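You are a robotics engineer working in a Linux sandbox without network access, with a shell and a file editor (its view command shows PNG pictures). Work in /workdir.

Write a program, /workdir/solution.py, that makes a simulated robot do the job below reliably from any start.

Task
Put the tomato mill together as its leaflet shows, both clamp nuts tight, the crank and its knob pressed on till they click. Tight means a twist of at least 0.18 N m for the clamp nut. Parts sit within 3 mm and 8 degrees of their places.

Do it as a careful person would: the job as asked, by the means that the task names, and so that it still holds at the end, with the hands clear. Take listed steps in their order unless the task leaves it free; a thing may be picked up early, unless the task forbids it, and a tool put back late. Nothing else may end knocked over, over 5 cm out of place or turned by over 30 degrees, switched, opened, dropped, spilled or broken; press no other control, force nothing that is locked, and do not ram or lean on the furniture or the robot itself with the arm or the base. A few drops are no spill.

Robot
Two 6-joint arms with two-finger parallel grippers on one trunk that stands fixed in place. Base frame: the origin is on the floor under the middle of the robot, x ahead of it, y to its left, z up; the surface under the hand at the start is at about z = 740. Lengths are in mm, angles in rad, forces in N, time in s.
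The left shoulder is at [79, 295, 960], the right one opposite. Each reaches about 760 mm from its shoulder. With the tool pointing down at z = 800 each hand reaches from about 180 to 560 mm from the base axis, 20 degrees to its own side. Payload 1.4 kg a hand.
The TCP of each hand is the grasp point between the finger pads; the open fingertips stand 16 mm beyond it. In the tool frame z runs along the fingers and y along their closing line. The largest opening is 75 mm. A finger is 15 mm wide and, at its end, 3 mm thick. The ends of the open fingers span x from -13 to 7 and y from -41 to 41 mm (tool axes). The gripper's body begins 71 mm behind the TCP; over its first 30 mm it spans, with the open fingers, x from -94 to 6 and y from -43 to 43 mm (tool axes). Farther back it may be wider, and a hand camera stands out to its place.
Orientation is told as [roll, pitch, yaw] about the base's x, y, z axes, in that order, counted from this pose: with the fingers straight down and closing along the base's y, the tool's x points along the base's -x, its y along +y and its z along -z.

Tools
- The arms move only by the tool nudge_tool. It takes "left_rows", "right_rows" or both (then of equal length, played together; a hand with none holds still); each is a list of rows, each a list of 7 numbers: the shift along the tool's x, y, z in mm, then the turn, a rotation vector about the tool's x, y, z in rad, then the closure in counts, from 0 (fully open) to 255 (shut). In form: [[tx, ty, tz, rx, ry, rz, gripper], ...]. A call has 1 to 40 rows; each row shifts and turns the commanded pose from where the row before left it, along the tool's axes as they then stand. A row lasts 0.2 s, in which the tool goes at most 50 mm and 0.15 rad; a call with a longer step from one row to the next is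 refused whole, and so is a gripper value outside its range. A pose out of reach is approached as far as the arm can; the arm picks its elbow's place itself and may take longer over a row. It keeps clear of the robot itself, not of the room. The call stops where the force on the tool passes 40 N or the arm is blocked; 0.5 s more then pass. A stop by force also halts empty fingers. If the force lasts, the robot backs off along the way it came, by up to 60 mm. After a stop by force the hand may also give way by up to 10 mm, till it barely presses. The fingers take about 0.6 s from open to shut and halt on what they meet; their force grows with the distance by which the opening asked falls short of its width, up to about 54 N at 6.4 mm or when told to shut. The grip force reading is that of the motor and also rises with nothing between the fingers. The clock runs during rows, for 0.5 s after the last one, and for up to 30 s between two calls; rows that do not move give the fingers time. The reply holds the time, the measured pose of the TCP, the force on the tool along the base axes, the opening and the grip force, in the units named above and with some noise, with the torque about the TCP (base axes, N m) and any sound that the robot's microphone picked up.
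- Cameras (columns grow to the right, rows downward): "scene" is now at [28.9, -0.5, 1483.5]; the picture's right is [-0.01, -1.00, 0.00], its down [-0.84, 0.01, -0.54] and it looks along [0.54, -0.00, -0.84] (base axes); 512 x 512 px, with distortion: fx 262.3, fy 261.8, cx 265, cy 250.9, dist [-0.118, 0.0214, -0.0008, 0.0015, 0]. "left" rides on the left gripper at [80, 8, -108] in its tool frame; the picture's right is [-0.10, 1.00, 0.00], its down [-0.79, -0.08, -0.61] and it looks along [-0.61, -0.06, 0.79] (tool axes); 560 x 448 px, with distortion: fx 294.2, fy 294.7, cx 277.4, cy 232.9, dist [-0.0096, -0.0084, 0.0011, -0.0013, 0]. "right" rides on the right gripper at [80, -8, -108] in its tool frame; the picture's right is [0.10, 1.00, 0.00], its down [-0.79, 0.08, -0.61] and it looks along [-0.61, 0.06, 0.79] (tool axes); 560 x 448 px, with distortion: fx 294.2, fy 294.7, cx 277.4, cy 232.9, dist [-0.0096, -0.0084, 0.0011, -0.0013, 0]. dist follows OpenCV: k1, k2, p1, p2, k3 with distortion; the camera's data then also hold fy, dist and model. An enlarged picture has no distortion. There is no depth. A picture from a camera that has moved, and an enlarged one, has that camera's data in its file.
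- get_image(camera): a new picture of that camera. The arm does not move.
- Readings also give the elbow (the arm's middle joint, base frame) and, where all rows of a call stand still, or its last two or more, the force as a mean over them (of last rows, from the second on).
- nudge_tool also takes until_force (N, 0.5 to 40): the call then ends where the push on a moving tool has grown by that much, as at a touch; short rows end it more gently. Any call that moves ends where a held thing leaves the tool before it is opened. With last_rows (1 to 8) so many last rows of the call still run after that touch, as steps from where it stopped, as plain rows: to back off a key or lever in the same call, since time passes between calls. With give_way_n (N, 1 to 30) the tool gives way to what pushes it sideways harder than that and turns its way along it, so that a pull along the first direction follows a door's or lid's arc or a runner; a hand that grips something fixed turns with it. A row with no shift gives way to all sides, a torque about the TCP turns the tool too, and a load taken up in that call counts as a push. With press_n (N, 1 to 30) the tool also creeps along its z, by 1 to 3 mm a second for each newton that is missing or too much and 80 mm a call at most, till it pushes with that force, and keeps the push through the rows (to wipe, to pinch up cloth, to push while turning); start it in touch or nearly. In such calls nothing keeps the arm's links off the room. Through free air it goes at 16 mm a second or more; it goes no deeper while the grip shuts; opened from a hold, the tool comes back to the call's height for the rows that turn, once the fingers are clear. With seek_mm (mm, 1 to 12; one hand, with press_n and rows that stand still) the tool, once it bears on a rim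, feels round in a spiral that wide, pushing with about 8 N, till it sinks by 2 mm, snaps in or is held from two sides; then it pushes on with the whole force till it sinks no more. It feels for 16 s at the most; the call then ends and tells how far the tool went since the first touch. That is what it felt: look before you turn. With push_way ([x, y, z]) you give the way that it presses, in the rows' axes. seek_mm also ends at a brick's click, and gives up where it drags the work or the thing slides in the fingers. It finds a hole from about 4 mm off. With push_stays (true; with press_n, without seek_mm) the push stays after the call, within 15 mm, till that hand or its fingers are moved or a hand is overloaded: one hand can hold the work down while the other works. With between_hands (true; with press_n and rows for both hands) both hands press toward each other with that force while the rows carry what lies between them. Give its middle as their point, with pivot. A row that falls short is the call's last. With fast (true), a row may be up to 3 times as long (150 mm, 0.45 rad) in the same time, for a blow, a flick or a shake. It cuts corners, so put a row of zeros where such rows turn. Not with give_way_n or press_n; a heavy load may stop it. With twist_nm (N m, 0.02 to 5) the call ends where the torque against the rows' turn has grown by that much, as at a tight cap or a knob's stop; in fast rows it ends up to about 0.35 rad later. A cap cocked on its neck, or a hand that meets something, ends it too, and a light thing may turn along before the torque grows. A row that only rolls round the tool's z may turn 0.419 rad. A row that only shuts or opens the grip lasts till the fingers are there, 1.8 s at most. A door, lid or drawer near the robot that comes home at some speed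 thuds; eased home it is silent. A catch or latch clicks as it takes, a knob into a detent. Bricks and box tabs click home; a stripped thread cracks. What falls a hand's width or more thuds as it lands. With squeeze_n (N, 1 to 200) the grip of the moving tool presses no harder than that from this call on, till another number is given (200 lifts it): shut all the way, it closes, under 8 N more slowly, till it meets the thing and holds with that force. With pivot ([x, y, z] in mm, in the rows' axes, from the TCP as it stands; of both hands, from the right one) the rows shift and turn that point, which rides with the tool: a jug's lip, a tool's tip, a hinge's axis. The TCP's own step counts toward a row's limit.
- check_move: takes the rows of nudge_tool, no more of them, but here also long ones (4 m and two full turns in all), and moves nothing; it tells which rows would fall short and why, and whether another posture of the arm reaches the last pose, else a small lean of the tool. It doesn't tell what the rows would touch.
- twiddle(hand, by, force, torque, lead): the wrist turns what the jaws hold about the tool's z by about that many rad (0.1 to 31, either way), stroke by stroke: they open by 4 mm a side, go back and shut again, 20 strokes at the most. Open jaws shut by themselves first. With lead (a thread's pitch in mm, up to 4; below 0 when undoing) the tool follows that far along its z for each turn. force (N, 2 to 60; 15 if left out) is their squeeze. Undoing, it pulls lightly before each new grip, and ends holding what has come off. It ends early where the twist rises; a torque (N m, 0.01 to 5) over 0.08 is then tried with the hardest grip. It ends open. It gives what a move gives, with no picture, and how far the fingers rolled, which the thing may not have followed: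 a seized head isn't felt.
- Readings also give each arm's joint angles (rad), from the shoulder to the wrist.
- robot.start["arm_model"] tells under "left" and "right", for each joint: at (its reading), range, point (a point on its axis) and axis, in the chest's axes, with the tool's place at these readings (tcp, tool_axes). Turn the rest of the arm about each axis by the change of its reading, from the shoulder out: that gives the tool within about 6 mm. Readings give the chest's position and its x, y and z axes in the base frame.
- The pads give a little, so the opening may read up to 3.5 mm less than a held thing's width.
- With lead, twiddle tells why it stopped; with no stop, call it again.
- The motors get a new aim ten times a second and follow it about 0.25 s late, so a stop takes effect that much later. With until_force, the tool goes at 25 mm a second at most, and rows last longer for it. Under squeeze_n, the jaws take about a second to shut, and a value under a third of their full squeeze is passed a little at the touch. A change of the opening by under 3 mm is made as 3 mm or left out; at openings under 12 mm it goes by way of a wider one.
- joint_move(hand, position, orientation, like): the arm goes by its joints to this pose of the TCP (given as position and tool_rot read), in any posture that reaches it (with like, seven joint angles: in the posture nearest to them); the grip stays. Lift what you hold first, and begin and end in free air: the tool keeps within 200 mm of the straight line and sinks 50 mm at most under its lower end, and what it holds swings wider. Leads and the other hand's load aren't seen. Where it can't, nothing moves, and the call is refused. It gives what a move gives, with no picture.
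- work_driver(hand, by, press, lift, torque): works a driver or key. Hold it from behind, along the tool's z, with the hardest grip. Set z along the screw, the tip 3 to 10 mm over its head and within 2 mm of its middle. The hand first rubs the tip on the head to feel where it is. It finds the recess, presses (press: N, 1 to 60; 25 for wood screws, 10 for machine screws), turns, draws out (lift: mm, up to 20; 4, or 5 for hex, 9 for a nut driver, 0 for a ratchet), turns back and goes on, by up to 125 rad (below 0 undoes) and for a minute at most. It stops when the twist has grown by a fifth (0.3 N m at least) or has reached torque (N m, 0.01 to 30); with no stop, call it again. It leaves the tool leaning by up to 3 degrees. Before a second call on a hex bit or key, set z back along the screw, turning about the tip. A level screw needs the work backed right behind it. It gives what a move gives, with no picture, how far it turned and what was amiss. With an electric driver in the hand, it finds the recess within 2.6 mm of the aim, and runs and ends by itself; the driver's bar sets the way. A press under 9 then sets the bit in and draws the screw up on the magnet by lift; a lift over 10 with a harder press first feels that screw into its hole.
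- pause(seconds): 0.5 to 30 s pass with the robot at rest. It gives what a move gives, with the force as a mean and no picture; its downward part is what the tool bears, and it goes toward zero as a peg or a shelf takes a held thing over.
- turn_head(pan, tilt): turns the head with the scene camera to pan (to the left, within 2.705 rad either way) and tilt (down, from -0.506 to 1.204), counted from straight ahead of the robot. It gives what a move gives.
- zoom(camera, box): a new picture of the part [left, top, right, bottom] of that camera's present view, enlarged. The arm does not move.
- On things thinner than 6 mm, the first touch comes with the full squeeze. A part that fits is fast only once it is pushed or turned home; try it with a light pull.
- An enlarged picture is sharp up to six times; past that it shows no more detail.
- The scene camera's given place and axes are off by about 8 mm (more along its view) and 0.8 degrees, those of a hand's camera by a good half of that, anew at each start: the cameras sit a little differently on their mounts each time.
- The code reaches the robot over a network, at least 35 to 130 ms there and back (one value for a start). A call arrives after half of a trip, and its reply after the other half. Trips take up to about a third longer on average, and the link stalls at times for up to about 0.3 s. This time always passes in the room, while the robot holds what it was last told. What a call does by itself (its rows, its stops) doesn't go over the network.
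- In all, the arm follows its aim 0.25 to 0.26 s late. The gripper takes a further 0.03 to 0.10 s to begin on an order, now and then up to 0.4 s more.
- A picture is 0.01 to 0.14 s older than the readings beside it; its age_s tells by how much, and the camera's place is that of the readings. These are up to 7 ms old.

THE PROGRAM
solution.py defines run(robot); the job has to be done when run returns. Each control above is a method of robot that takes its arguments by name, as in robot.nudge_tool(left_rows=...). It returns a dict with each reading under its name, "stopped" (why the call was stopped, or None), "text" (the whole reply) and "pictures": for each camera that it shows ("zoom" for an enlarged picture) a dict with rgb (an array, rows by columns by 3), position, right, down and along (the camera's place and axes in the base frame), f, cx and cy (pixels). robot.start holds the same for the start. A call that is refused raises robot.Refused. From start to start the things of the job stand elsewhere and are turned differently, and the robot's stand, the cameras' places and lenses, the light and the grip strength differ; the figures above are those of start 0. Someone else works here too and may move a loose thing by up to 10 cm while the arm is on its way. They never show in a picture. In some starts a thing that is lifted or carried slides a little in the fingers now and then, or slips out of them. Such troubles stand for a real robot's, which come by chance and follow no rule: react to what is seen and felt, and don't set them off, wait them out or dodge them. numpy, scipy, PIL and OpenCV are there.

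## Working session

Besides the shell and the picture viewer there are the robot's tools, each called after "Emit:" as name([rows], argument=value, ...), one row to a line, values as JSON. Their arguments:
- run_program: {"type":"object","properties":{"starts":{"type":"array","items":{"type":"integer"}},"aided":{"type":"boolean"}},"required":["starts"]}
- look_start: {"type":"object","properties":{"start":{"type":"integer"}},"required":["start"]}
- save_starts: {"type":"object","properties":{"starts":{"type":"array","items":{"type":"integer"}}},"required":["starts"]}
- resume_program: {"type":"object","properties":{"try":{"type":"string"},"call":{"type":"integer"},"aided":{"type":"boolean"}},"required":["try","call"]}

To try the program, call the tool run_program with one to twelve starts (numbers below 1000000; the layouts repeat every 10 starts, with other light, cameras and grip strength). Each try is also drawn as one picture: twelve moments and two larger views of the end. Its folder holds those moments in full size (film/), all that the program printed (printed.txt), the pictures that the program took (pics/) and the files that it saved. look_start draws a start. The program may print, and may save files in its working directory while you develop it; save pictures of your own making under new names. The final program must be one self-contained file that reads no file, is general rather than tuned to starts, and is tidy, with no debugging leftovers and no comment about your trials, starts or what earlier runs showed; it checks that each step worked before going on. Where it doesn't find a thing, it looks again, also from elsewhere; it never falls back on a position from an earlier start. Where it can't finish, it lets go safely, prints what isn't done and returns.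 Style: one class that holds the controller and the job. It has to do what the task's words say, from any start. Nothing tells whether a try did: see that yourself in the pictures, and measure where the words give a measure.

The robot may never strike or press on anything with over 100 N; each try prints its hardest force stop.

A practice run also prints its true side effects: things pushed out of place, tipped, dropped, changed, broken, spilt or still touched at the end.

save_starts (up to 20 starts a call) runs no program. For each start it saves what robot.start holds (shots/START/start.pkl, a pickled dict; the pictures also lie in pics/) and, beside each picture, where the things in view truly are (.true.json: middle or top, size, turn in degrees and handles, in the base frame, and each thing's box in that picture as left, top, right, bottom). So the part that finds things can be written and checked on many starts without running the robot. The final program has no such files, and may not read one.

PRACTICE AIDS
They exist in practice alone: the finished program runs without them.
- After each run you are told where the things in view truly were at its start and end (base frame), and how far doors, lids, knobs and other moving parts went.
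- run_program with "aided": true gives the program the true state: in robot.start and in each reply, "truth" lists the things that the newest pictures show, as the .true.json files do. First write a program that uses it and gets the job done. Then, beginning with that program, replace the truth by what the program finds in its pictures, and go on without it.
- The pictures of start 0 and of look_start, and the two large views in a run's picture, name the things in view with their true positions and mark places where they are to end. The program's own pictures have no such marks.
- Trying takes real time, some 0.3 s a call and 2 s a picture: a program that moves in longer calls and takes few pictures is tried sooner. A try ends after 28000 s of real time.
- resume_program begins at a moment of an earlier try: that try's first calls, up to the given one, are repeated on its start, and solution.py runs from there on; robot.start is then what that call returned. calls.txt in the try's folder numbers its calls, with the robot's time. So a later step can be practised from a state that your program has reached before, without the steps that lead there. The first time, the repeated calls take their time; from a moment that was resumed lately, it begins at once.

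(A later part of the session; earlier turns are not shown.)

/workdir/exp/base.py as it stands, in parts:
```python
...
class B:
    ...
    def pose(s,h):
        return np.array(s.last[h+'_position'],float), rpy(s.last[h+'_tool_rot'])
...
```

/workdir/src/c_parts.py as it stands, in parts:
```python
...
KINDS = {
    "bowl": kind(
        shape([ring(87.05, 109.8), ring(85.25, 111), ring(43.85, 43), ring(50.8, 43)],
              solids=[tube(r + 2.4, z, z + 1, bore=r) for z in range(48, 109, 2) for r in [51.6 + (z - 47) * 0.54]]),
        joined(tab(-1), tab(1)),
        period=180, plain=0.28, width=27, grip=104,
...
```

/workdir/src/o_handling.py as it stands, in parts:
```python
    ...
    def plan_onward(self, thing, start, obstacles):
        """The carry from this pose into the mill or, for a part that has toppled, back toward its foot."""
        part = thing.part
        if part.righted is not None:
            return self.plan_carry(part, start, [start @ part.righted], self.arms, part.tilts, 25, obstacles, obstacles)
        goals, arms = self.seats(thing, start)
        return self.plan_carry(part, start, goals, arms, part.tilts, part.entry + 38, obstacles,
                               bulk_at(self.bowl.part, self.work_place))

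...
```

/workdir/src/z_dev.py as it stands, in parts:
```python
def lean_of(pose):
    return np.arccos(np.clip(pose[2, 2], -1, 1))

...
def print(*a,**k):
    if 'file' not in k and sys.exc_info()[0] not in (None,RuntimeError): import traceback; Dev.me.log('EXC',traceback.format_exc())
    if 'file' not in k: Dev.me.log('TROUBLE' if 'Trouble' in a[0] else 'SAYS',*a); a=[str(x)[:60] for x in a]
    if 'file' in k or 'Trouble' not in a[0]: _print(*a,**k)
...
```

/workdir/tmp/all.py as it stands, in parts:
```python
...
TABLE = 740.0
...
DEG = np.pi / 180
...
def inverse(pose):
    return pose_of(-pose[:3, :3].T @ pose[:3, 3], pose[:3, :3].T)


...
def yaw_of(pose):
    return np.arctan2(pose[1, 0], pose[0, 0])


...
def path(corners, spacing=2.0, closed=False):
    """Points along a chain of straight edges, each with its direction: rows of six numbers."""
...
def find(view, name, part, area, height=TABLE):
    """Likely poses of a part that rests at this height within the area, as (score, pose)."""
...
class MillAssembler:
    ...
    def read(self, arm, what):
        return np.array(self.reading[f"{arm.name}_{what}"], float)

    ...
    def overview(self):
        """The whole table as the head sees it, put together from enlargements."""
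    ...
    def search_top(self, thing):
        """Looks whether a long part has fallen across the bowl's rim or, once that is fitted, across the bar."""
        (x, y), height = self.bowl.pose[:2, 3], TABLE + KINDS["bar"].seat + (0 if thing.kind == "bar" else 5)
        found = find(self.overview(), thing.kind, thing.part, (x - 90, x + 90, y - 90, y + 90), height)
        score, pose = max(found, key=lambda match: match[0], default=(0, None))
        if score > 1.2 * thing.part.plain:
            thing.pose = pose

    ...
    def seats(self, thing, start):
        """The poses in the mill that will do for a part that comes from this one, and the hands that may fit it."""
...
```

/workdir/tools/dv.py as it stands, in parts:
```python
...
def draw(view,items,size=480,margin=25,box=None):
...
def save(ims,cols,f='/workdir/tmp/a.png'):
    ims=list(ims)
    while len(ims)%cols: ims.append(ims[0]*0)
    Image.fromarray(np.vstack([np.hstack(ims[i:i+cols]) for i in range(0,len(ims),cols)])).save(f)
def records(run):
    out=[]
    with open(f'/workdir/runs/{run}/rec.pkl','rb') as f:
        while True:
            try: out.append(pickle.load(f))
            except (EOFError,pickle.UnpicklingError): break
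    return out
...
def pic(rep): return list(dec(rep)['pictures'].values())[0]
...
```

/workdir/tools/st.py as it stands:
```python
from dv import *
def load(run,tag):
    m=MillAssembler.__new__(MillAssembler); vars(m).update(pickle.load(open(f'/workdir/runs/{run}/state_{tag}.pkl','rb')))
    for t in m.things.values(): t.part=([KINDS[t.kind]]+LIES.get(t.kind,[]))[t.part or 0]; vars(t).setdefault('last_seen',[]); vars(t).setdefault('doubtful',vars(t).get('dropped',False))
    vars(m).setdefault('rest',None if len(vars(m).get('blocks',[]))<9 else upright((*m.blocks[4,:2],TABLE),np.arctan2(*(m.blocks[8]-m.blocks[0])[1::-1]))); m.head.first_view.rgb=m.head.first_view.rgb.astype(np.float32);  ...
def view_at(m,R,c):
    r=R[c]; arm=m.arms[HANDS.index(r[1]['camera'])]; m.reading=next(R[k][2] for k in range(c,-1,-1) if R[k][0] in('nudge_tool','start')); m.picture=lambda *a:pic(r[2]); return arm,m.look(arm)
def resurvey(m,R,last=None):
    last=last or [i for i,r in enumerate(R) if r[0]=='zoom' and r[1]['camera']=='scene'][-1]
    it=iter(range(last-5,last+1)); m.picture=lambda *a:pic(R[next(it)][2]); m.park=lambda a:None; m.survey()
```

```bash
cd /workdir; tools/t 044 | sed 's/.*paddleR[^|]*|/&/; s/| 42 .* paddleR//' | cut -c1-480; cat > tmp/r.py <<'EOF'
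import sys,re; sys.path.insert(0,'/workdir/tools')
from st import *
ims=[]
for s in (120,121,125):
    run=f'044_start{s}'; R=records(run); m=load(run,'end')
    z=[i for i,r in enumerate(R) if r[0]=='zoom' and r[1]['camera']=='scene'][-1]
    it=iter(range(z-5,z+1)); m.picture=lambda *a:pic(R[next(it)][2]); m.park=lambda a:None
    v=m.overview(); x,y=m.bowl.pose[:2,3]; n='bar'
    f=sorted(find(v,n,KINDS[n],(x-90,x+90,y-90,y+90),TABLE+112.5),key=lambda e:-e[0])
    T=[t for t in R[-1][2]['truth'] if t['name'].split()[-1]==n]
    print(s,[(round(float(a),2),p[:2,3].round(),round(yaw_of(p)/DEG)) for a,p in f[:2]],[(t['centre'],t['yaw'],t['tilt']) for t in T])
    ims.append(draw(v,[(KINDS['bowl'].core,m.bowl.pose)]+[(KINDS[n].form,p) for _,p in f[:1]],400,90))
save(ims,3)
EOF
python3 tmp/r.py
```

```text
044_start120  -1 ok | 182 barR !!191 SLIP!! !!251 the bar isn't to be found.!! !!307 the bar isn't to be found.!! !!363 the bar isn't to be found.!! END t824 r1396
044_start121  -0 ok | 180 barR !!190 SLIP!! !!242 the bar isn't to be found.!! !!286 the bar isn't to be found.!! !!334 the bar isn't to be found.!! END t727 r1260
044_start122  -1 ok | 201 barR !!212 SLIP!! | 269 barR -0 ok | 310 bushR 8 s3+ 3 ok | 354 crankL | 373 crankL thud !!383 SLIP!! | 407 crankL | 428 crankL | 449 crankL 1 snap ok | 489 knobL | 509 knobL | 532 knobL 1 snap ok END t1018 r1624
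044_start123  -2 ok | 179 barR !!189 SLIP!! !!250 there is no way to get at the bar.!! | 307 barL 1 ok | 341 bushL 8 s3+ 1 ok | 377 crankL | 395 crankL !!404 SLIP!! | 456 crankL 1 snap ok | 496 knobL 1 snap ok END t1042 r1718
044_start124  -0 ok | 163 barR !!176 SLIP!! | 191 barR -1 ok | 228 bushL -1 ok | 263 crankL thud !!273 SLIP!! | 295 crankL | 316 crankL | 339 crankL -0 snap ok | 379 knobL -0 snap ok END t658 r1091
044_start125  -2 ok | 149 barR !!162 SLIP!! !!223 there is no way to get at the bar.!! !!280 there is no way to get at the bar.!! !!337 there is no way to get at the bar.!! END t756 r1323
120 [] [([411.0, -2.0, 866.0], 91.0, 68)]
121 [] [([475.0, -82.0, 796.0], 63.0, 29)]
125 [(0.93, array([437., -39.]), 79)] [([435.0, -36.0, 854.0], 79.0, 3)]
```

View /workdir/tmp/a.png

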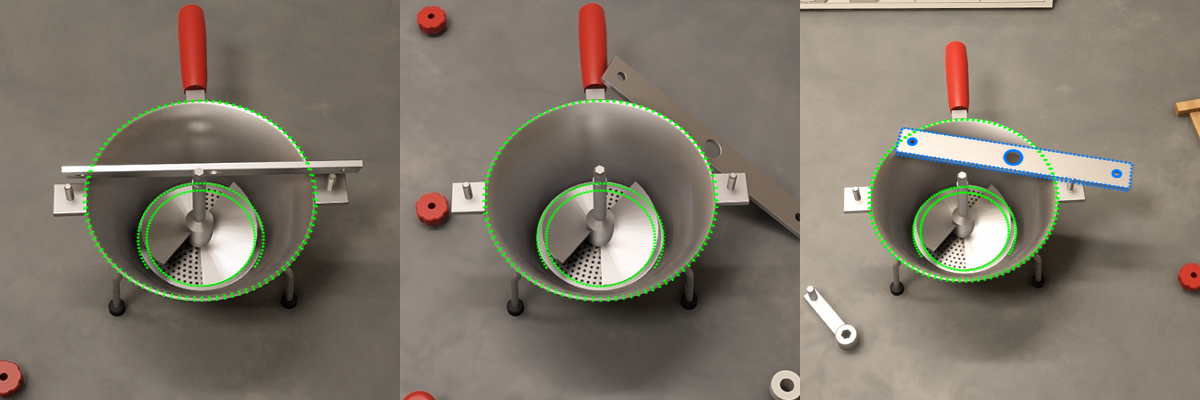

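```bash
cd /workdir && python3 - <<'EOF'
def sub(p,old,new):
    s=open(p).read(); assert s.count(old)==1,(p,old); open(p,'w').write(s.replace(old,new))
sub('src/o_handling.py','''        goals, arms = self.seats(thing, start)
''','''        if start[2, 3] > TABLE + 100:       # it lies on the bowl's rim, to which the fingers may come right down
            obstacles = obstacles - (0, 0, 0, 5)
        goals, arms = self.seats(thing, start)
''')
EOF
cat > tmp/r.py <<'EOF'
import sys,re; sys.path.insert(0,'/workdir/tools')
from st import *
for run in ('040_start115','040_start116','040_start118','040_start119','044_start125'):
    R=records(run); m=load(run,'end')
    z=[i for i,r in enumerate(R) if r[0]=='zoom' and r[1]['camera']=='scene'][-1]
    it=iter(range(z-5,z+1)); m.picture=lambda *a:pic(R[next(it)][2]); m.park=lambda a:None
    t=m.things['bar']; m.search_top(t)
    p=m.plan_onward(t,t.pose,m.obstacles(t))
    print(run,t.pose[:3,3],p and (p.arm.name,round(p.cost),(inverse(t.pose)@p.pick)[:3,3],round(180-lean_of(p.pick)/DEG)))
EOF
python3 tmp/r.py; ./build.sh exp/full.py
```

```text
040_start115 [427.02 -13.51 852.5 ] ('right', 37, array([-6.45,  0.  , 11.43]), 40)
040_start116 [440.7  -45.33 852.5 ] ('right', 55, array([-1.24, -0.  , 17.14]), 15)
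040_start118 [437.49 -10.3  852.5 ] ('left', 42, array([-13.29,   0.  ,  12.26]), 20)
040_start119 [449.22 -58.58 852.5 ] ('right', 25, array([-1.24,  0.  , 12.14]), 15)
044_start125 [437.25 -39.35 852.5 ] ('right', 56, array([-1.24,  0.  , 17.14]), 15)
2083 solution.py
```

Emit:
run_program(starts=[130,131,132,133,134,135,136,137,138,139,140,141], aided=true)

```text
start 130: the program ran to its end; ended at 865 s after 585 calls; force stops 0; side effects: none; picture: runs/045_start130/film.png
truly, at the start (base frame, mm): tomato mill bowl middle [571.0, 99.0, 805.0], turned -87.0 degrees; sieve disc middle [446.0, -146.0, 751.0], turned 96.0 degrees; mill paddle middle [654.0, -129.0, 789.0], turned 101.0 degrees; bridge bar middle [514.0, -254.0, 754.0], turned 5.0 degrees; bearing bush middle [421.0, -44.0, 748.0], turned 143.0 degrees; clamp nut middle [367.0, 111.0, 747.0], turned -132.0 degrees; clamp nut middle [289.0, 160.0, 747.0], turned -60.0 degrees; mill crank middle [288.0, 251.0, 753.0], turned -73.0 degrees; crank knob middle [387.0, 245.0, 760.0], turned -6.0 degrees; wooden rest middle [514.0, -254.0, 746.0], turned 5.0 degrees; mozzarella slice middle [457.0, 378.0, 754.0], turned -90.0 degrees; sausage slice middle [523.0, 378.0, 754.0], turned -53.0 degrees; mozzarella slice middle [460.0, 442.0, 754.0], turned 90.0 degrees
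truly, at the end (base frame, mm): tomato mill bowl middle [442.0, 7.0, 805.0], turned 179.0 degrees; sieve disc middle [392.0, 7.0, 794.0], turned 116.0 degrees; mill paddle middle [392.0, 8.0, 834.0], turned 180.0 degrees; bridge bar middle [392.0, 8.0, 855.0], turned 89.0 degrees; bearing bush middle [391.0, 8.0, 858.0], turned -170.0 degrees; clamp nut middle [393.0, 104.0, 865.0], turned 30.0 degrees; clamp nut middle [390.0, -90.0, 865.0], turned -24.0 degrees; mill crank middle [365.0, 8.0, 883.0], turned 180.0 degrees; crank knob middle [336.0, 8.0, 896.0], turned -37.0 degrees; mozzarella slice middle [460.0, 442.0, 754.0], turned 90.0 degrees; mozzarella slice middle [457.0, 378.0, 754.0], turned -90.0 degrees; tomato half middle [526.0, 442.0, 756.0], turned 127.0 degrees; sausage slice middle [523.0, 378.0, 754.0], turned -53.0 degrees; prep board middle [557.0, 410.0, 744.0], turned -90.0 degrees; wooden rest middle [514.0, -254.0, 746.0], turned 5.0 degrees; tomato half middle [592.0, 442.0, 756.0], turned 164.0 degrees
The tomato mill is assembled.

start 131: the program ran to its end; ended at 1066 s after 684 calls; force stops 0; side effects: none; picture: runs/045_start131/film.png
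truly, at the start (base frame, mm): tomato mill bowl middle [565.0, -22.0, 805.0], turned -88.0 degrees; sieve disc middle [353.0, -139.0, 751.0], turned 116.0 degrees; mill paddle middle [538.0, -247.0, 789.0], turned 84.0 degrees; bridge bar middle [568.0, -345.0, 754.0], turned 7.0 degrees; bearing bush middle [405.0, -15.0, 748.0], turned -21.0 degrees; clamp nut middle [656.0, 172.0, 747.0], turned 141.0 degrees; clamp nut middle [446.0, 154.0, 747.0], turned -166.0 degrees; mill crank middle [354.0, 222.0, 753.0], turned 169.0 degrees; crank knob middle [360.0, 104.0, 760.0], turned 58.0 degrees; mozzarella slice middle [460.0, 342.0, 754.0], turned 90.0 degrees; mozzarella slice middle [457.0, 278.0, 754.0], turned -90.0 degrees; tomato half middle [526.0, 342.0, 756.0], turned 127.0 degrees; pizza base middle [557.0, 565.0, 761.0], turned -90.0 degrees; sausage slice middle [523.0, 278.0, 754.0], turned -53.0 degrees; round board middle [557.0, 565.0, 746.0], turned 90.0 degrees; prep board middle [557.0, 310.0, 744.0], turned -90.0 degrees
truly, at the end (base frame, mm): tomato mill bowl middle [451.0, 1.0, 805.0], turned -180.0 degrees; sieve disc middle [401.0, 1.0, 794.0], turned 116.0 degrees; mill paddle middle [401.0, 0.0, 834.0], turned 177.0 degrees; bridge bar middle [401.0, -1.0, 855.0], turned 90.0 degrees; bearing bush middle [400.0, 0.0, 858.0], turned 8.0 degrees; clamp nut middle [401.0, -97.0, 865.0], turned -26.0 degrees; clamp nut middle [400.0, 97.0, 865.0], turned 13.0 degrees; mill crank middle [373.0, 1.0, 883.0], turned 178.0 degrees; crank knob middle [345.0, 2.0, 896.0], turned -2.0 degrees; mozzarella slice middle [460.0, 342.0, 754.0], turned 90.0 degrees; mozzarella slice middle [457.0, 278.0, 754.0], turned -90.0 degrees; tomato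 half middle [526.0, 342.0, 756.0], turned 127.0 degrees; sausage slice middle [523.0, 278.0, 754.0], turned -53.0 degrees; pizza base middle [557.0, 565.0, 761.0], turned -90.0 degrees; round board middle [557.0, 565.0, 746.0], turned 90.0 degrees; prep board middle [557.0, 310.0, 744.0], turned -90.0 degrees
The tomato mill is assembled.

start 132: the program ran to its end; ended at 914 s after 605 calls; force stops 0; side effects: none; picture: runs/045_start132/film.png
truly, at the start (base frame, mm): tomato mill bowl middle [588.0, -84.0, 805.0], turned -86.0 degrees; sieve disc middle [398.0, -288.0, 751.0], turned 98.0 degrees; mill paddle middle [599.0, -290.0, 789.0], turned -1.0 degrees; bridge bar middle [541.0, -385.0, 754.0], turned -1.0 degrees; bearing bush middle [378.0, -44.0, 748.0], turned 45.0 degrees; clamp nut middle [309.0, -75.0, 747.0], turned 28.0 degrees; clamp nut middle [475.0, 127.0, 747.0], turned 161.0 degrees; mill crank middle [618.0, 132.0, 753.0], turned -30.0 degrees; crank knob middle [374.0, 198.0, 760.0], turned 27.0 degrees; mozzarella slice middle [460.0, 292.0, 754.0], turned 90.0 degrees; mozzarella slice middle [457.0, 228.0, 754.0], turned -90.0 degrees; tomato half middle [526.0, 292.0, 756.0], turned 127.0 degrees; sausage slice middle [523.0, 228.0, 754.0], turned -53.0 degrees; prep board middle [557.0, 260.0, 744.0], turned -90.0 degrees; tomato half middle [592.0, 292.0, 756.0], turned 164.0 degrees; sausage slice middle [589.0, 228.0, 754.0], turned -16.0 degrees
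truly, at the end (base frame, mm): tomato mill bowl middle [449.0, -8.0, 805.0], turned 180.0 degrees; sieve disc middle [399.0, -7.0, 794.0], turned 139.0 degrees; mill paddle middle [400.0, -7.0, 834.0], turned 1.0 degrees; bridge bar middle [398.0, -7.0, 855.0], turned 90.0 degrees; bearing bush middle [399.0, -7.0, 858.0], turned -18.0 degrees; clamp nut middle [398.0, -105.0, 865.0], turned -129.0 degrees; clamp nut middle [399.0, 89.0, 865.0], turned -2.0 degrees; mill crank middle [372.0, -7.0, 883.0], turned 180.0 degrees; crank knob middle [344.0, -7.0, 896.0], turned -3.0 degrees; mozzarella slice middle [460.0, 292.0, 754.0], turned 90.0 degrees; mozzarella slice middle [457.0, 228.0, 754.0], turned -90.0 degrees; wooden rest middle [541.0, -385.0, 746.0], turned -1.0 degrees; pizza base middle [557.0, 515.0, 761.0], turned -90.0 degrees; tomato half middle [526.0, 292.0, 756.0], turned 127.0 degrees; round board middle [557.0, 515.0, 746.0], turned 90.0 degrees; sausage slice middle [523.0, 228.0, 754.0], turned -53.0 degrees
The tomato mill is assembled.

start 133: the program ran to its end; ended at 899 s after 604 calls; force stops 0; side effects: none; picture: runs/045_start133/film.png
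truly, at the start (base frame, mm): tomato mill bowl middle [582.0, 24.0, 805.0], turned -90.0 degrees; sieve disc middle [356.0, -114.0, 751.0], turned -100.0 degrees; mill paddle middle [651.0, -195.0, 789.0], turned 110.0 degrees; bridge bar middle [456.0, -231.0, 754.0], turned -6.0 degrees; bearing bush middle [392.0, 41.0, 748.0], turned 104.0 degrees; clamp nut middle [420.0, -17.0, 747.0], turned 80.0 degrees; clamp nut middle [503.0, 220.0, 747.0], turned -34.0 degrees; mill crank middle [579.0, 225.0, 753.0], turned -80.0 degrees; crank knob middle [410.0, 213.0, 760.0], turned 64.0 degrees; wooden rest middle [456.0, -231.0, 746.0], turned -6.0 degrees; mozzarella slice middle [507.0, 328.0, 754.0], turned -90.0 degrees; mozzarella slice middle [510.0, 392.0, 754.0], turned 90.0 degrees
truly, at the end (base frame, mm): tomato mill bowl middle [445.0, 10.0, 805.0], turned -179.0 degrees; sieve disc middle [395.0, 10.0, 794.0], turned -69.0 degrees; mill paddle middle [396.0, 10.0, 835.0], turned -179.0 degrees; bridge bar middle [394.0, 10.0, 855.0], turned 91.0 degrees; bearing bush middle [395.0, 10.0, 858.0], turned 178.0 degrees; clamp nut middle [397.0, -88.0, 865.0], turned -164.0 degrees; clamp nut middle [393.0, 106.0, 865.0], turned 175.0 degrees; mill crank middle [369.0, 10.0, 883.0], turned -180.0 degrees; crank knob middle [340.0, 10.0, 896.0], turned 24.0 degrees; mozzarella slice middle [510.0, 392.0, 754.0], turned 90.0 degrees; mozzarella slice middle [507.0, 328.0, 754.0], turned -90.0 degrees; wooden rest middle [456.0, -231.0, 746.0], turned -6.0 degrees; tomato half middle [576.0, 392.0, 756.0], turned 127.0 degrees; sausage slice middle [573.0, 328.0, 754.0], turned -53.0 degrees; prep board middle [607.0, 360.0, 744.0], turned -90.0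 degrees
The tomato mill is assembled.

start 134: the program ran to its end; ended at 871 s after 558 calls; force stops 0; side effects: none; picture: runs/045_start134/film.png
truly, at the start (base frame, mm): tomato mill bowl middle [513.0, 34.0, 805.0], turned -88.0 degrees; sieve disc middle [336.0, -205.0, 751.0], turned 138.0 degrees; mill paddle middle [559.0, -204.0, 789.0], turned 93.0 degrees; bridge bar middle [625.0, -309.0, 754.0], turned 11.0 degrees; bearing bush middle [362.0, 132.0, 748.0], turned 27.0 degrees; clamp nut middle [261.0, 102.0, 747.0], turned 179.0 degrees; clamp nut middle [329.0, -12.0, 747.0], turned 25.0 degrees; mill crank middle [530.0, 234.0, 753.0], turned 95.0 degrees; crank knob middle [424.0, 242.0, 760.0], turned 149.0 degrees; mozzarella slice middle [457.0, 328.0, 754.0], turned -90.0 degrees; sausage slice middle [523.0, 328.0, 754.0], turned -53.0 degrees; mozzarella slice middle [460.0, 392.0, 754.0], turned 90.0 degrees
truly, at the end (base frame, mm): tomato mill bowl middle [436.0, 4.0, 805.0], turned 179.0 degrees; sieve disc middle [386.0, 5.0, 794.0], turned 157.0 degrees; mill paddle middle [386.0, 5.0, 834.0], turned -179.0 degrees; bridge bar middle [386.0, 5.0, 855.0], turned 90.0 degrees; bearing bush middle [386.0, 5.0, 858.0], turned 18.0 degrees; clamp nut middle [385.0, -92.0, 865.0], turned -57.0 degrees; clamp nut middle [387.0, 102.0, 865.0], turned -72.0 degrees; mill crank middle [359.0, 4.0, 883.0], turned -179.0 degrees; crank knob middle [330.0, 4.0, 896.0], turned 108.0 degrees; mozzarella slice middle [460.0, 392.0, 754.0], turned 90.0 degrees; mozzarella slice middle [457.0, 328.0, 754.0], turned -90.0 degrees; tomato half middle [526.0, 392.0, 756.0], turned 127.0 degrees; sausage slice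 middle [523.0, 328.0, 754.0], turned -53.0 degrees; prep board middle [557.0, 360.0, 744.0], turned -90.0 degrees; tomato half middle [592.0, 392.0, 756.0], turned 164.0 degrees; pizza base middle [557.0, 615.0, 761.0], turned -90.0 degrees
The tomato mill is assembled.

start 135: the program ran to its end; ended at 1082 s after 698 calls; force stops 0; side effects: none; picture: runs/045_start135/film.png
truly, at the start (base frame, mm): tomato mill bowl middle [582.0, 74.0, 805.0], turned -90.0 degrees; sieve disc middle [497.0, -145.0, 751.0], turned -3.0 degrees; mill paddle middle [642.0, -142.0, 789.0], turned 105.0 degrees; bridge bar middle [528.0, -260.0, 754.0], turned 12.0 degrees; bearing bush middle [326.0, 221.0, 748.0], turned 157.0 degrees; clamp nut middle [426.0, -23.0, 747.0], turned -63.0 degrees; clamp nut middle [554.0, 261.0, 747.0], turned 21.0 degrees; mill crank middle [321.0, 142.0, 753.0], turned 41.0 degrees; crank knob middle [435.0, 239.0, 760.0], turned 33.0 degrees; wooden rest middle [528.0, -260.0, 746.0], turned 12.0 degrees; mozzarella slice middle [507.0, 378.0, 754.0], turned -90.0 degrees; mozzarella slice middle [510.0, 442.0, 754.0], turned 90.0 degrees; sausage slice middle [573.0, 378.0, 754.0], turned -53.0 degrees; tomato half middle [576.0, 442.0, 756.0], turned 127.0 degrees; prep board middle [607.0, 410.0, 744.0], turned -90.0 degrees
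truly, at the end (base frame, mm): tomato mill bowl middle [445.0, 3.0, 805.0], turned -180.0 degrees; sieve disc middle [394.0, 2.0, 794.0], turned 56.0 degrees; mill paddle middle [395.0, 2.0, 834.0], turned -177.0 degrees; bridge bar middle [394.0, 3.0, 855.0], turned 90.0 degrees; bearing bush middle [394.0, 3.0, 858.0], turned 164.0 degrees; clamp nut middle [395.0, -94.0, 865.0], turned -114.0 degrees; clamp nut middle [395.0, 100.0, 865.0], turned -59.0 degrees; mill crank middle [367.0, 2.0, 883.0], turned 180.0 degrees; crank knob middle [339.0, 2.0, 896.0], turned -7.0 degrees; mozzarella slice middle [510.0, 442.0, 754.0], turned 90.0 degrees; mozzarella slice middle [507.0, 378.0, 754.0], turned -90.0 degrees; tomato half middle [576.0, 442.0, 756.0], turned 127.0 degrees; sausage slice middle [573.0, 378.0, 754.0], turned -53.0 degrees; wooden rest middle [528.0, -260.0, 746.0], turned 12.0 degrees; prep board middle [607.0, 410.0, 744.0], turned -90.0 degrees
The tomato mill is assembled.

start 136: the program ran to its end; ended at 934 s after 607 calls; force stops 0; side effects: none; picture: runs/045_start136/film.png
truly, at the start (base frame, mm): tomato mill bowl middle [561.0, -28.0, 805.0], turned -91.0 degrees; sieve disc middle [321.0, -267.0, 751.0], turned 54.0 degrees; mill paddle middle [579.0, -245.0, 789.0], turned -15.0 degrees; bridge bar middle [554.0, -357.0, 754.0], turned 7.0 degrees; bearing bush middle [374.0, -96.0, 748.0], turned 47.0 degrees; clamp nut middle [433.0, 182.0, 747.0], turned -14.0 degrees; clamp nut middle [332.0, 168.0, 747.0], turned 14.0 degrees; mill crank middle [549.0, 188.0, 753.0], turned 138.0 degrees; crank knob middle [361.0, 38.0, 760.0], turned -49.0 degrees; mozzarella slice middle [457.0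, 278.0, 754.0], turned -90.0 degrees; mozzarella slice middle [460.0, 342.0, 754.0], turned 90.0 degrees; sausage slice middle [523.0, 278.0, 754.0], turned -53.0 degrees; tomato half middle [526.0, 342.0, 756.0], turned 127.0 degrees; prep board middle [557.0, 310.0, 744.0], turned -90.0 degrees; sausage slice middle [589.0, 278.0, 754.0], turned -16.0 degrees; tomato half middle [592.0, 342.0, 756.0], turned 164.0 degrees
truly, at the end (base frame, mm): tomato mill bowl middle [447.0, 11.0, 805.0], turned -180.0 degrees; sieve disc middle [396.0, 11.0, 794.0], turned 53.0 degrees; mill paddle middle [396.0, 10.0, 834.0], turned -3.0 degrees; bridge bar middle [397.0, 10.0, 855.0], turned 90.0 degrees; bearing bush middle [396.0, 10.0, 858.0], turned -34.0 degrees; clamp nut middle [396.0, 108.0, 865.0], turned -179.0 degrees; clamp nut middle [397.0, -86.0, 865.0], turned -22.0 degrees; mill crank middle [369.0, 10.0, 883.0], turned -179.0 degrees; crank knob middle [340.0, 10.0, 896.0], turned -60.0 degrees; mozzarella slice middle [460.0, 342.0, 754.0], turned 90.0 degrees; mozzarella slice middle [457.0, 278.0, 754.0], turned -90.0 degrees; tomato half middle [526.0, 342.0, 756.0], turned 127.0 degrees; wooden rest middle [554.0, -357.0, 746.0], turned 7.0 degrees; sausage slice middle [523.0, 278.0, 754.0], turned -53.0 degrees; pizza base middle [557.0, 565.0, 761.0], turned -90.0 degrees; round board middle [557.0, 565.0, 746.0], turned 90.0 degrees
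The tomato mill is assembled.

start 137: the program ran to its end; ended at 1015 s after 652 calls; force stops 0; side effects: none; picture: runs/045_start137/film.png
truly, at the start (base frame, mm): tomato mill bowl middle [532.0, 74.0, 805.0], turned -90.0 degrees; sieve disc middle [460.0, -149.0, 751.0], turned 1.0 degrees; mill paddle middle [594.0, -140.0, 789.0], turned 94.0 degrees; bridge bar middle [503.0, -265.0, 754.0], turned -6.0 degrees; bearing bush middle [330.0, 104.0, 748.0], turned -74.0 degrees; clamp nut middle [645.0, 276.0, 747.0], turned -99.0 degrees; clamp nut middle [575.0, 254.0, 747.0], turned 171.0 degrees; mill crank middle [464.0, 294.0, 753.0], turned -28.0 degrees; crank knob middle [375.0, 231.0, 760.0], turned 8.0 degrees; wooden rest middle [503.0, -265.0, 746.0], turned -6.0 degrees; mozzarella slice middle [457.0, 378.0, 754.0], turned -90.0 degrees; sausage slice middle [523.0, 378.0, 754.0], turned -53.0 degrees; mozzarella slice middle [460.0, 442.0, 754.0], turned 90.0 degrees; tomato half middle [526.0, 442.0, 756.0], turned 127.0 degrees; sausage slice middle [589.0, 378.0, 754.0], turned -16.0 degrees; prep board middle [557.0, 410.0, 744.0], turned -90.0 degrees
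truly, at the end (base frame, mm): tomato mill bowl middle [450.0, 7.0, 805.0], turned -180.0 degrees; sieve disc middle [400.0, 6.0, 794.0], turned 0.0 degrees; mill paddle middle [400.0, 6.0, 834.0], turned 178.0 degrees; bridge bar middle [399.0, 6.0, 855.0], turned 90.0 degrees; bearing bush middle [399.0, 6.0, 858.0], turned -90.0 degrees; clamp nut middle [400.0, -90.0, 865.0], turned 124.0 degrees; clamp nut middle [399.0, 104.0, 865.0], turned -21.0 degrees; mill crank middle [372.0, 7.0, 883.0], turned 179.0 degrees; crank knob middle [344.0, 8.0, 896.0], turned -33.0 degrees; mozzarella slice middle [460.0, 442.0, 754.0], turned 90.0 degrees; mozzarella slice middle [457.0, 378.0, 754.0], turned -90.0 degrees; tomato half middle [526.0, 442.0, 756.0], turned 127.0 degrees; sausage slice middle [523.0, 378.0, 754.0], turned -53.0 degrees; wooden rest middle [503.0, -265.0, 746.0], turned -6.0 degrees; prep board middle [557.0, 410.0, 744.0], turned -90.0 degrees; tomato half middle [592.0, 442.0, 756.0], turned 164.0 degrees
The tomato mill is assembled.

start 138: the program ran to its end; ended at 901 s after 598 calls; force stops 0; side effects: none; picture: runs/045_start138/film.png
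truly, at the start (base frame, mm): tomato mill bowl middle [546.0, 24.0, 805.0], turned -98.0 degrees; sieve disc middle [304.0, -207.0, 751.0], turned 6.0 degrees; mill paddle middle [651.0, -219.0, 789.0], turned -1.0 degrees; bridge bar middle [500.0, -315.0, 754.0], turned -10.0 degrees; bearing bush middle [367.0, 46.0, 748.0], turned 6.0 degrees; clamp nut middle [349.0, 98.0, 747.0], turned 57.0 degrees; clamp nut middle [382.0, -113.0, 747.0], turned -53.0 degrees; mill crank middle [603.0, 227.0, 753.0], turned -39.0 degrees; crank knob middle [269.0, 97.0, 760.0], turned -65.0 degrees; mozzarella slice middle [457.0, 328.0, 754.0], turned -90.0 degrees; mozzarella slice middle [460.0, 392.0, 754.0], turned 90.0 degrees; sausage slice middle [523.0, 328.0, 754.0], turned -53.0 degrees; tomato half middle [526.0, 392.0, 756.0], turned 127.0 degrees; prep board middle [557.0, 360.0, 744.0], turned -90.0 degrees; wooden rest middle [500.0, -315.0, 746.0], turned -10.0 degrees; sausage slice middle [589.0, 328.0, 754.0], turned -16.0 degrees
truly, at the end (base frame, mm): tomato mill bowl middle [451.0, 7.0, 805.0], turned 179.0 degrees; sieve disc middle [400.0, 8.0, 794.0], turned 4.0 degrees; mill paddle middle [400.0, 7.0, 834.0], turned -3.0 degrees; bridge bar middle [400.0, 7.0, 855.0], turned 90.0 degrees; bearing bush middle [400.0, 7.0, 858.0], turned 70.0 degrees; clamp nut middle [401.0, 105.0, 865.0], turned -71.0 degrees; clamp nut middle [399.0, -89.0, 865.0], turned -141.0 degrees; mill crank middle [372.0, 7.0, 883.0], turned 180.0 degrees; crank knob middle [344.0, 7.0, 896.0], turned -84.0 degrees; mozzarella slice middle [460.0, 392.0, 754.0], turned 90.0 degrees; mozzarella slice middle [457.0, 328.0, 754.0], turned -90.0 degrees; tomato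 half middle [526.0, 392.0, 756.0], turned 127.0 degrees; wooden rest middle [500.0, -315.0, 746.0], turned -10.0 degrees; sausage slice middle [523.0, 328.0, 754.0], turned -53.0 degrees; prep board middle [557.0, 360.0, 744.0], turned -90.0 degrees; pizza base middle [557.0, 615.0, 761.0], turned -90.0 degrees
The tomato mill is assembled.

start 139: the program ran to its end; ended at 961 s after 617 calls; force stops 0; side effects: none; picture: runs/045_start139/film.png
truly, at the start (base frame, mm): tomato mill bowl middle [532.0, 24.0, 805.0], turned -90.0 degrees; sieve disc middle [343.0, -8.0, 751.0], turned -178.0 degrees; mill paddle middle [525.0, -206.0, 789.0], turned -8.0 degrees; bridge bar middle [496.0, -324.0, 754.0], turned -3.0 degrees; bearing bush middle [388.0, 170.0, 748.0], turned -128.0 degrees; clamp nut middle [339.0, 222.0, 747.0], turned -80.0 degrees; mill crank middle [463.0, 213.0, 753.0], turned -29.0 degrees; crank knob middle [622.0, -160.0, 760.0], turned -121.0 degrees; mozzarella slice middle [457.0, 328.0, 754.0], turned -90.0 degrees; wooden rest middle [496.0, -324.0, 746.0], turned -3.0 degrees; sausage slice middle [523.0, 328.0, 754.0], turned -53.0 degrees
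truly, at the end (base frame, mm): tomato mill bowl middle [451.0, 5.0, 805.0], turned -180.0 degrees; sieve disc middle [400.0, 4.0, 794.0], turned 152.0 degrees; mill paddle middle [400.0, 4.0, 834.0], turned 1.0 degrees; bridge bar middle [400.0, 4.0, 855.0], turned 90.0 degrees; bearing bush middle [400.0, 4.0, 858.0], turned 40.0 degrees; clamp nut middle [402.0, -92.0, 865.0], turned 179.0 degrees; clamp nut middle [400.0, 102.0, 865.0], turned 120.0 degrees; mill crank middle [373.0, 2.0, 883.0], turned -176.0 degrees; crank knob middle [344.0, 1.0, 896.0], turned -81.0 degrees; mozzarella slice middle [460.0, 392.0, 754.0], turned 90.0 degrees; mozzarella slice middle [457.0, 328.0, 754.0], turned -90.0 degrees; wooden rest middle [496.0, -324.0, 746.0], turned -3.0 degrees; tomato half middle [526.0, 392.0, 756.0], turned 127.0 degrees; sausage slice middle [523.0, 328.0, 754.0], turned -53.0 degrees; prep board middle [557.0, 360.0, 744.0], turned -90.0 degrees; tomato half middle [592.0, 392.0, 756.0], turned 164.0 degrees
The tomato mill is assembled.

start 140: the program ran to its end; ended at 968 s after 622 calls; force stops 0; side effects: none; picture: runs/045_start140/film.png
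truly, at the start (base frame, mm): tomato mill bowl middle [571.0, 99.0, 805.0], turned -87.0 degrees; sieve disc middle [446.0, -146.0, 751.0], turned 96.0 degrees; mill paddle middle [654.0, -129.0, 789.0], turned 101.0 degrees; bridge bar middle [514.0, -254.0, 754.0], turned 5.0 degrees; bearing bush middle [421.0, -44.0, 748.0], turned 143.0 degrees; clamp nut middle [367.0, 111.0, 747.0], turned -132.0 degrees; clamp nut middle [289.0, 160.0, 747.0], turned -60.0 degrees; mill crank middle [288.0, 251.0, 753.0], turned -73.0 degrees; crank knob middle [387.0, 245.0, 760.0], turned -6.0 degrees; wooden rest middle [514.0, -254.0, 746.0], turned 5.0 degrees; mozzarella slice middle [457.0, 378.0, 754.0], turned -90.0 degrees; sausage slice middle [523.0, 378.0, 754.0], turned -53.0 degrees; mozzarella slice middle [460.0, 442.0, 754.0], turned 90.0 degrees
truly, at the end (base frame, mm): tomato mill bowl middle [443.0, 2.0, 805.0], turned 180.0 degrees; sieve disc middle [393.0, 3.0, 794.0], turned 107.0 degrees; mill paddle middle [394.0, 4.0, 834.0], turned 178.0 degrees; bridge bar middle [393.0, 4.0, 855.0], turned 90.0 degrees; bearing bush middle [393.0, 4.0, 858.0], turned 50.0 degrees; clamp nut middle [394.0, 100.0, 865.0], turned 31.0 degrees; clamp nut middle [392.0, -94.0, 865.0], turned -3.0 degrees; mill crank middle [366.0, 5.0, 883.0], turned 178.0 degrees; crank knob middle [338.0, 6.0, 896.0], turned -46.0 degrees; mozzarella slice middle [460.0, 442.0, 754.0], turned 90.0 degrees; mozzarella slice middle [457.0, 378.0, 754.0], turned -90.0 degrees; tomato half middle [526.0, 442.0, 756.0], turned 127.0 degrees; sausage slice middle [523.0, 378.0, 754.0], turned -53.0 degrees; prep board middle [557.0, 410.0, 744.0], turned -90.0 degrees; tomato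 half middle [592.0, 442.0, 756.0], turned 164.0 degrees; wooden rest middle [514.0, -254.0, 746.0], turned 5.0 degrees
The tomato mill is assembled.

start 141: the program ran to its end; ended at 1003 s after 527 calls; force stops 0; side effects: none; picture: runs/045_start141/film.png
truly, at the start (base frame, mm): tomato mill bowl middle [565.0, -22.0, 805.0], turned -88.0 degrees; sieve disc middle [353.0, -139.0, 751.0], turned 116.0 degrees; mill paddle middle [538.0, -247.0, 789.0], turned 84.0 degrees; bridge bar middle [568.0, -344.0, 754.0], turned 7.0 degrees; bearing bush middle [405.0, -15.0, 748.0], turned -21.0 degrees; clamp nut middle [655.0, 172.0, 747.0], turned 141.0 degrees; clamp nut middle [446.0, 154.0, 747.0], turned -166.0 degrees; mill crank middle [354.0, 222.0, 753.0], turned 169.0 degrees; crank knob middle [359.0, 104.0, 760.0], turned 58.0 degrees; mozzarella slice middle [460.0, 342.0, 754.0], turned 90.0 degrees; mozzarella slice middle [457.0, 278.0, 754.0], turned -90.0 degrees; tomato half middle [526.0, 342.0, 756.0], turned 127.0 degrees; pizza base middle [557.0, 565.0, 761.0], turned -90.0 degrees; sausage slice middle [523.0, 278.0, 754.0], turned -53.0 degrees; round board middle [557.0, 565.0, 746.0], turned 90.0 degrees; prep board middle [557.0, 310.0, 744.0], turned -90.0 degrees
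truly, at the end (base frame, mm): tomato mill bowl middle [450.0, 7.0, 805.0], turned -178.0 degrees; sieve disc middle [400.0, 5.0, 794.0], turned 168.0 degrees; mill paddle middle [399.0, 5.0, 834.0], turned -178.0 degrees; bridge bar middle [399.0, 6.0, 855.0], turned 92.0 degrees; clamp nut middle [655.0, 172.0, 747.0], turned 141.0 degrees; clamp nut middle [446.0, 154.0, 747.0], turned -166.0 degrees; mill crank middle [354.0, 222.0, 753.0], turned 169.0 degrees; crank knob middle [258.0, 140.0, 760.0], turned 17.0 degrees; mozzarella slice middle [460.0, 342.0, 754.0], turned 90.0 degrees; mozzarella slice middle [457.0, 278.0, 754.0], turned -90.0 degrees; tomato half middle [526.0, 342.0, 756.0], turned 127.0 degrees; sausage slice middle [523.0, 278.0, 754.0], turned -53.0 degrees; pizza base middle [557.0, 565.0, 761.0], turned -90.0 degrees; round board middle [557.0, 565.0, 746.0], turned 90.0 degrees; wooden rest middle [568.0, -344.0, 746.0], turned 7.0 degrees; prep board middle [557.0, 310.0, 744.0], turned -90.0 degrees
Not fitted: bush, nut 1, nut 2, crank, knob.
```

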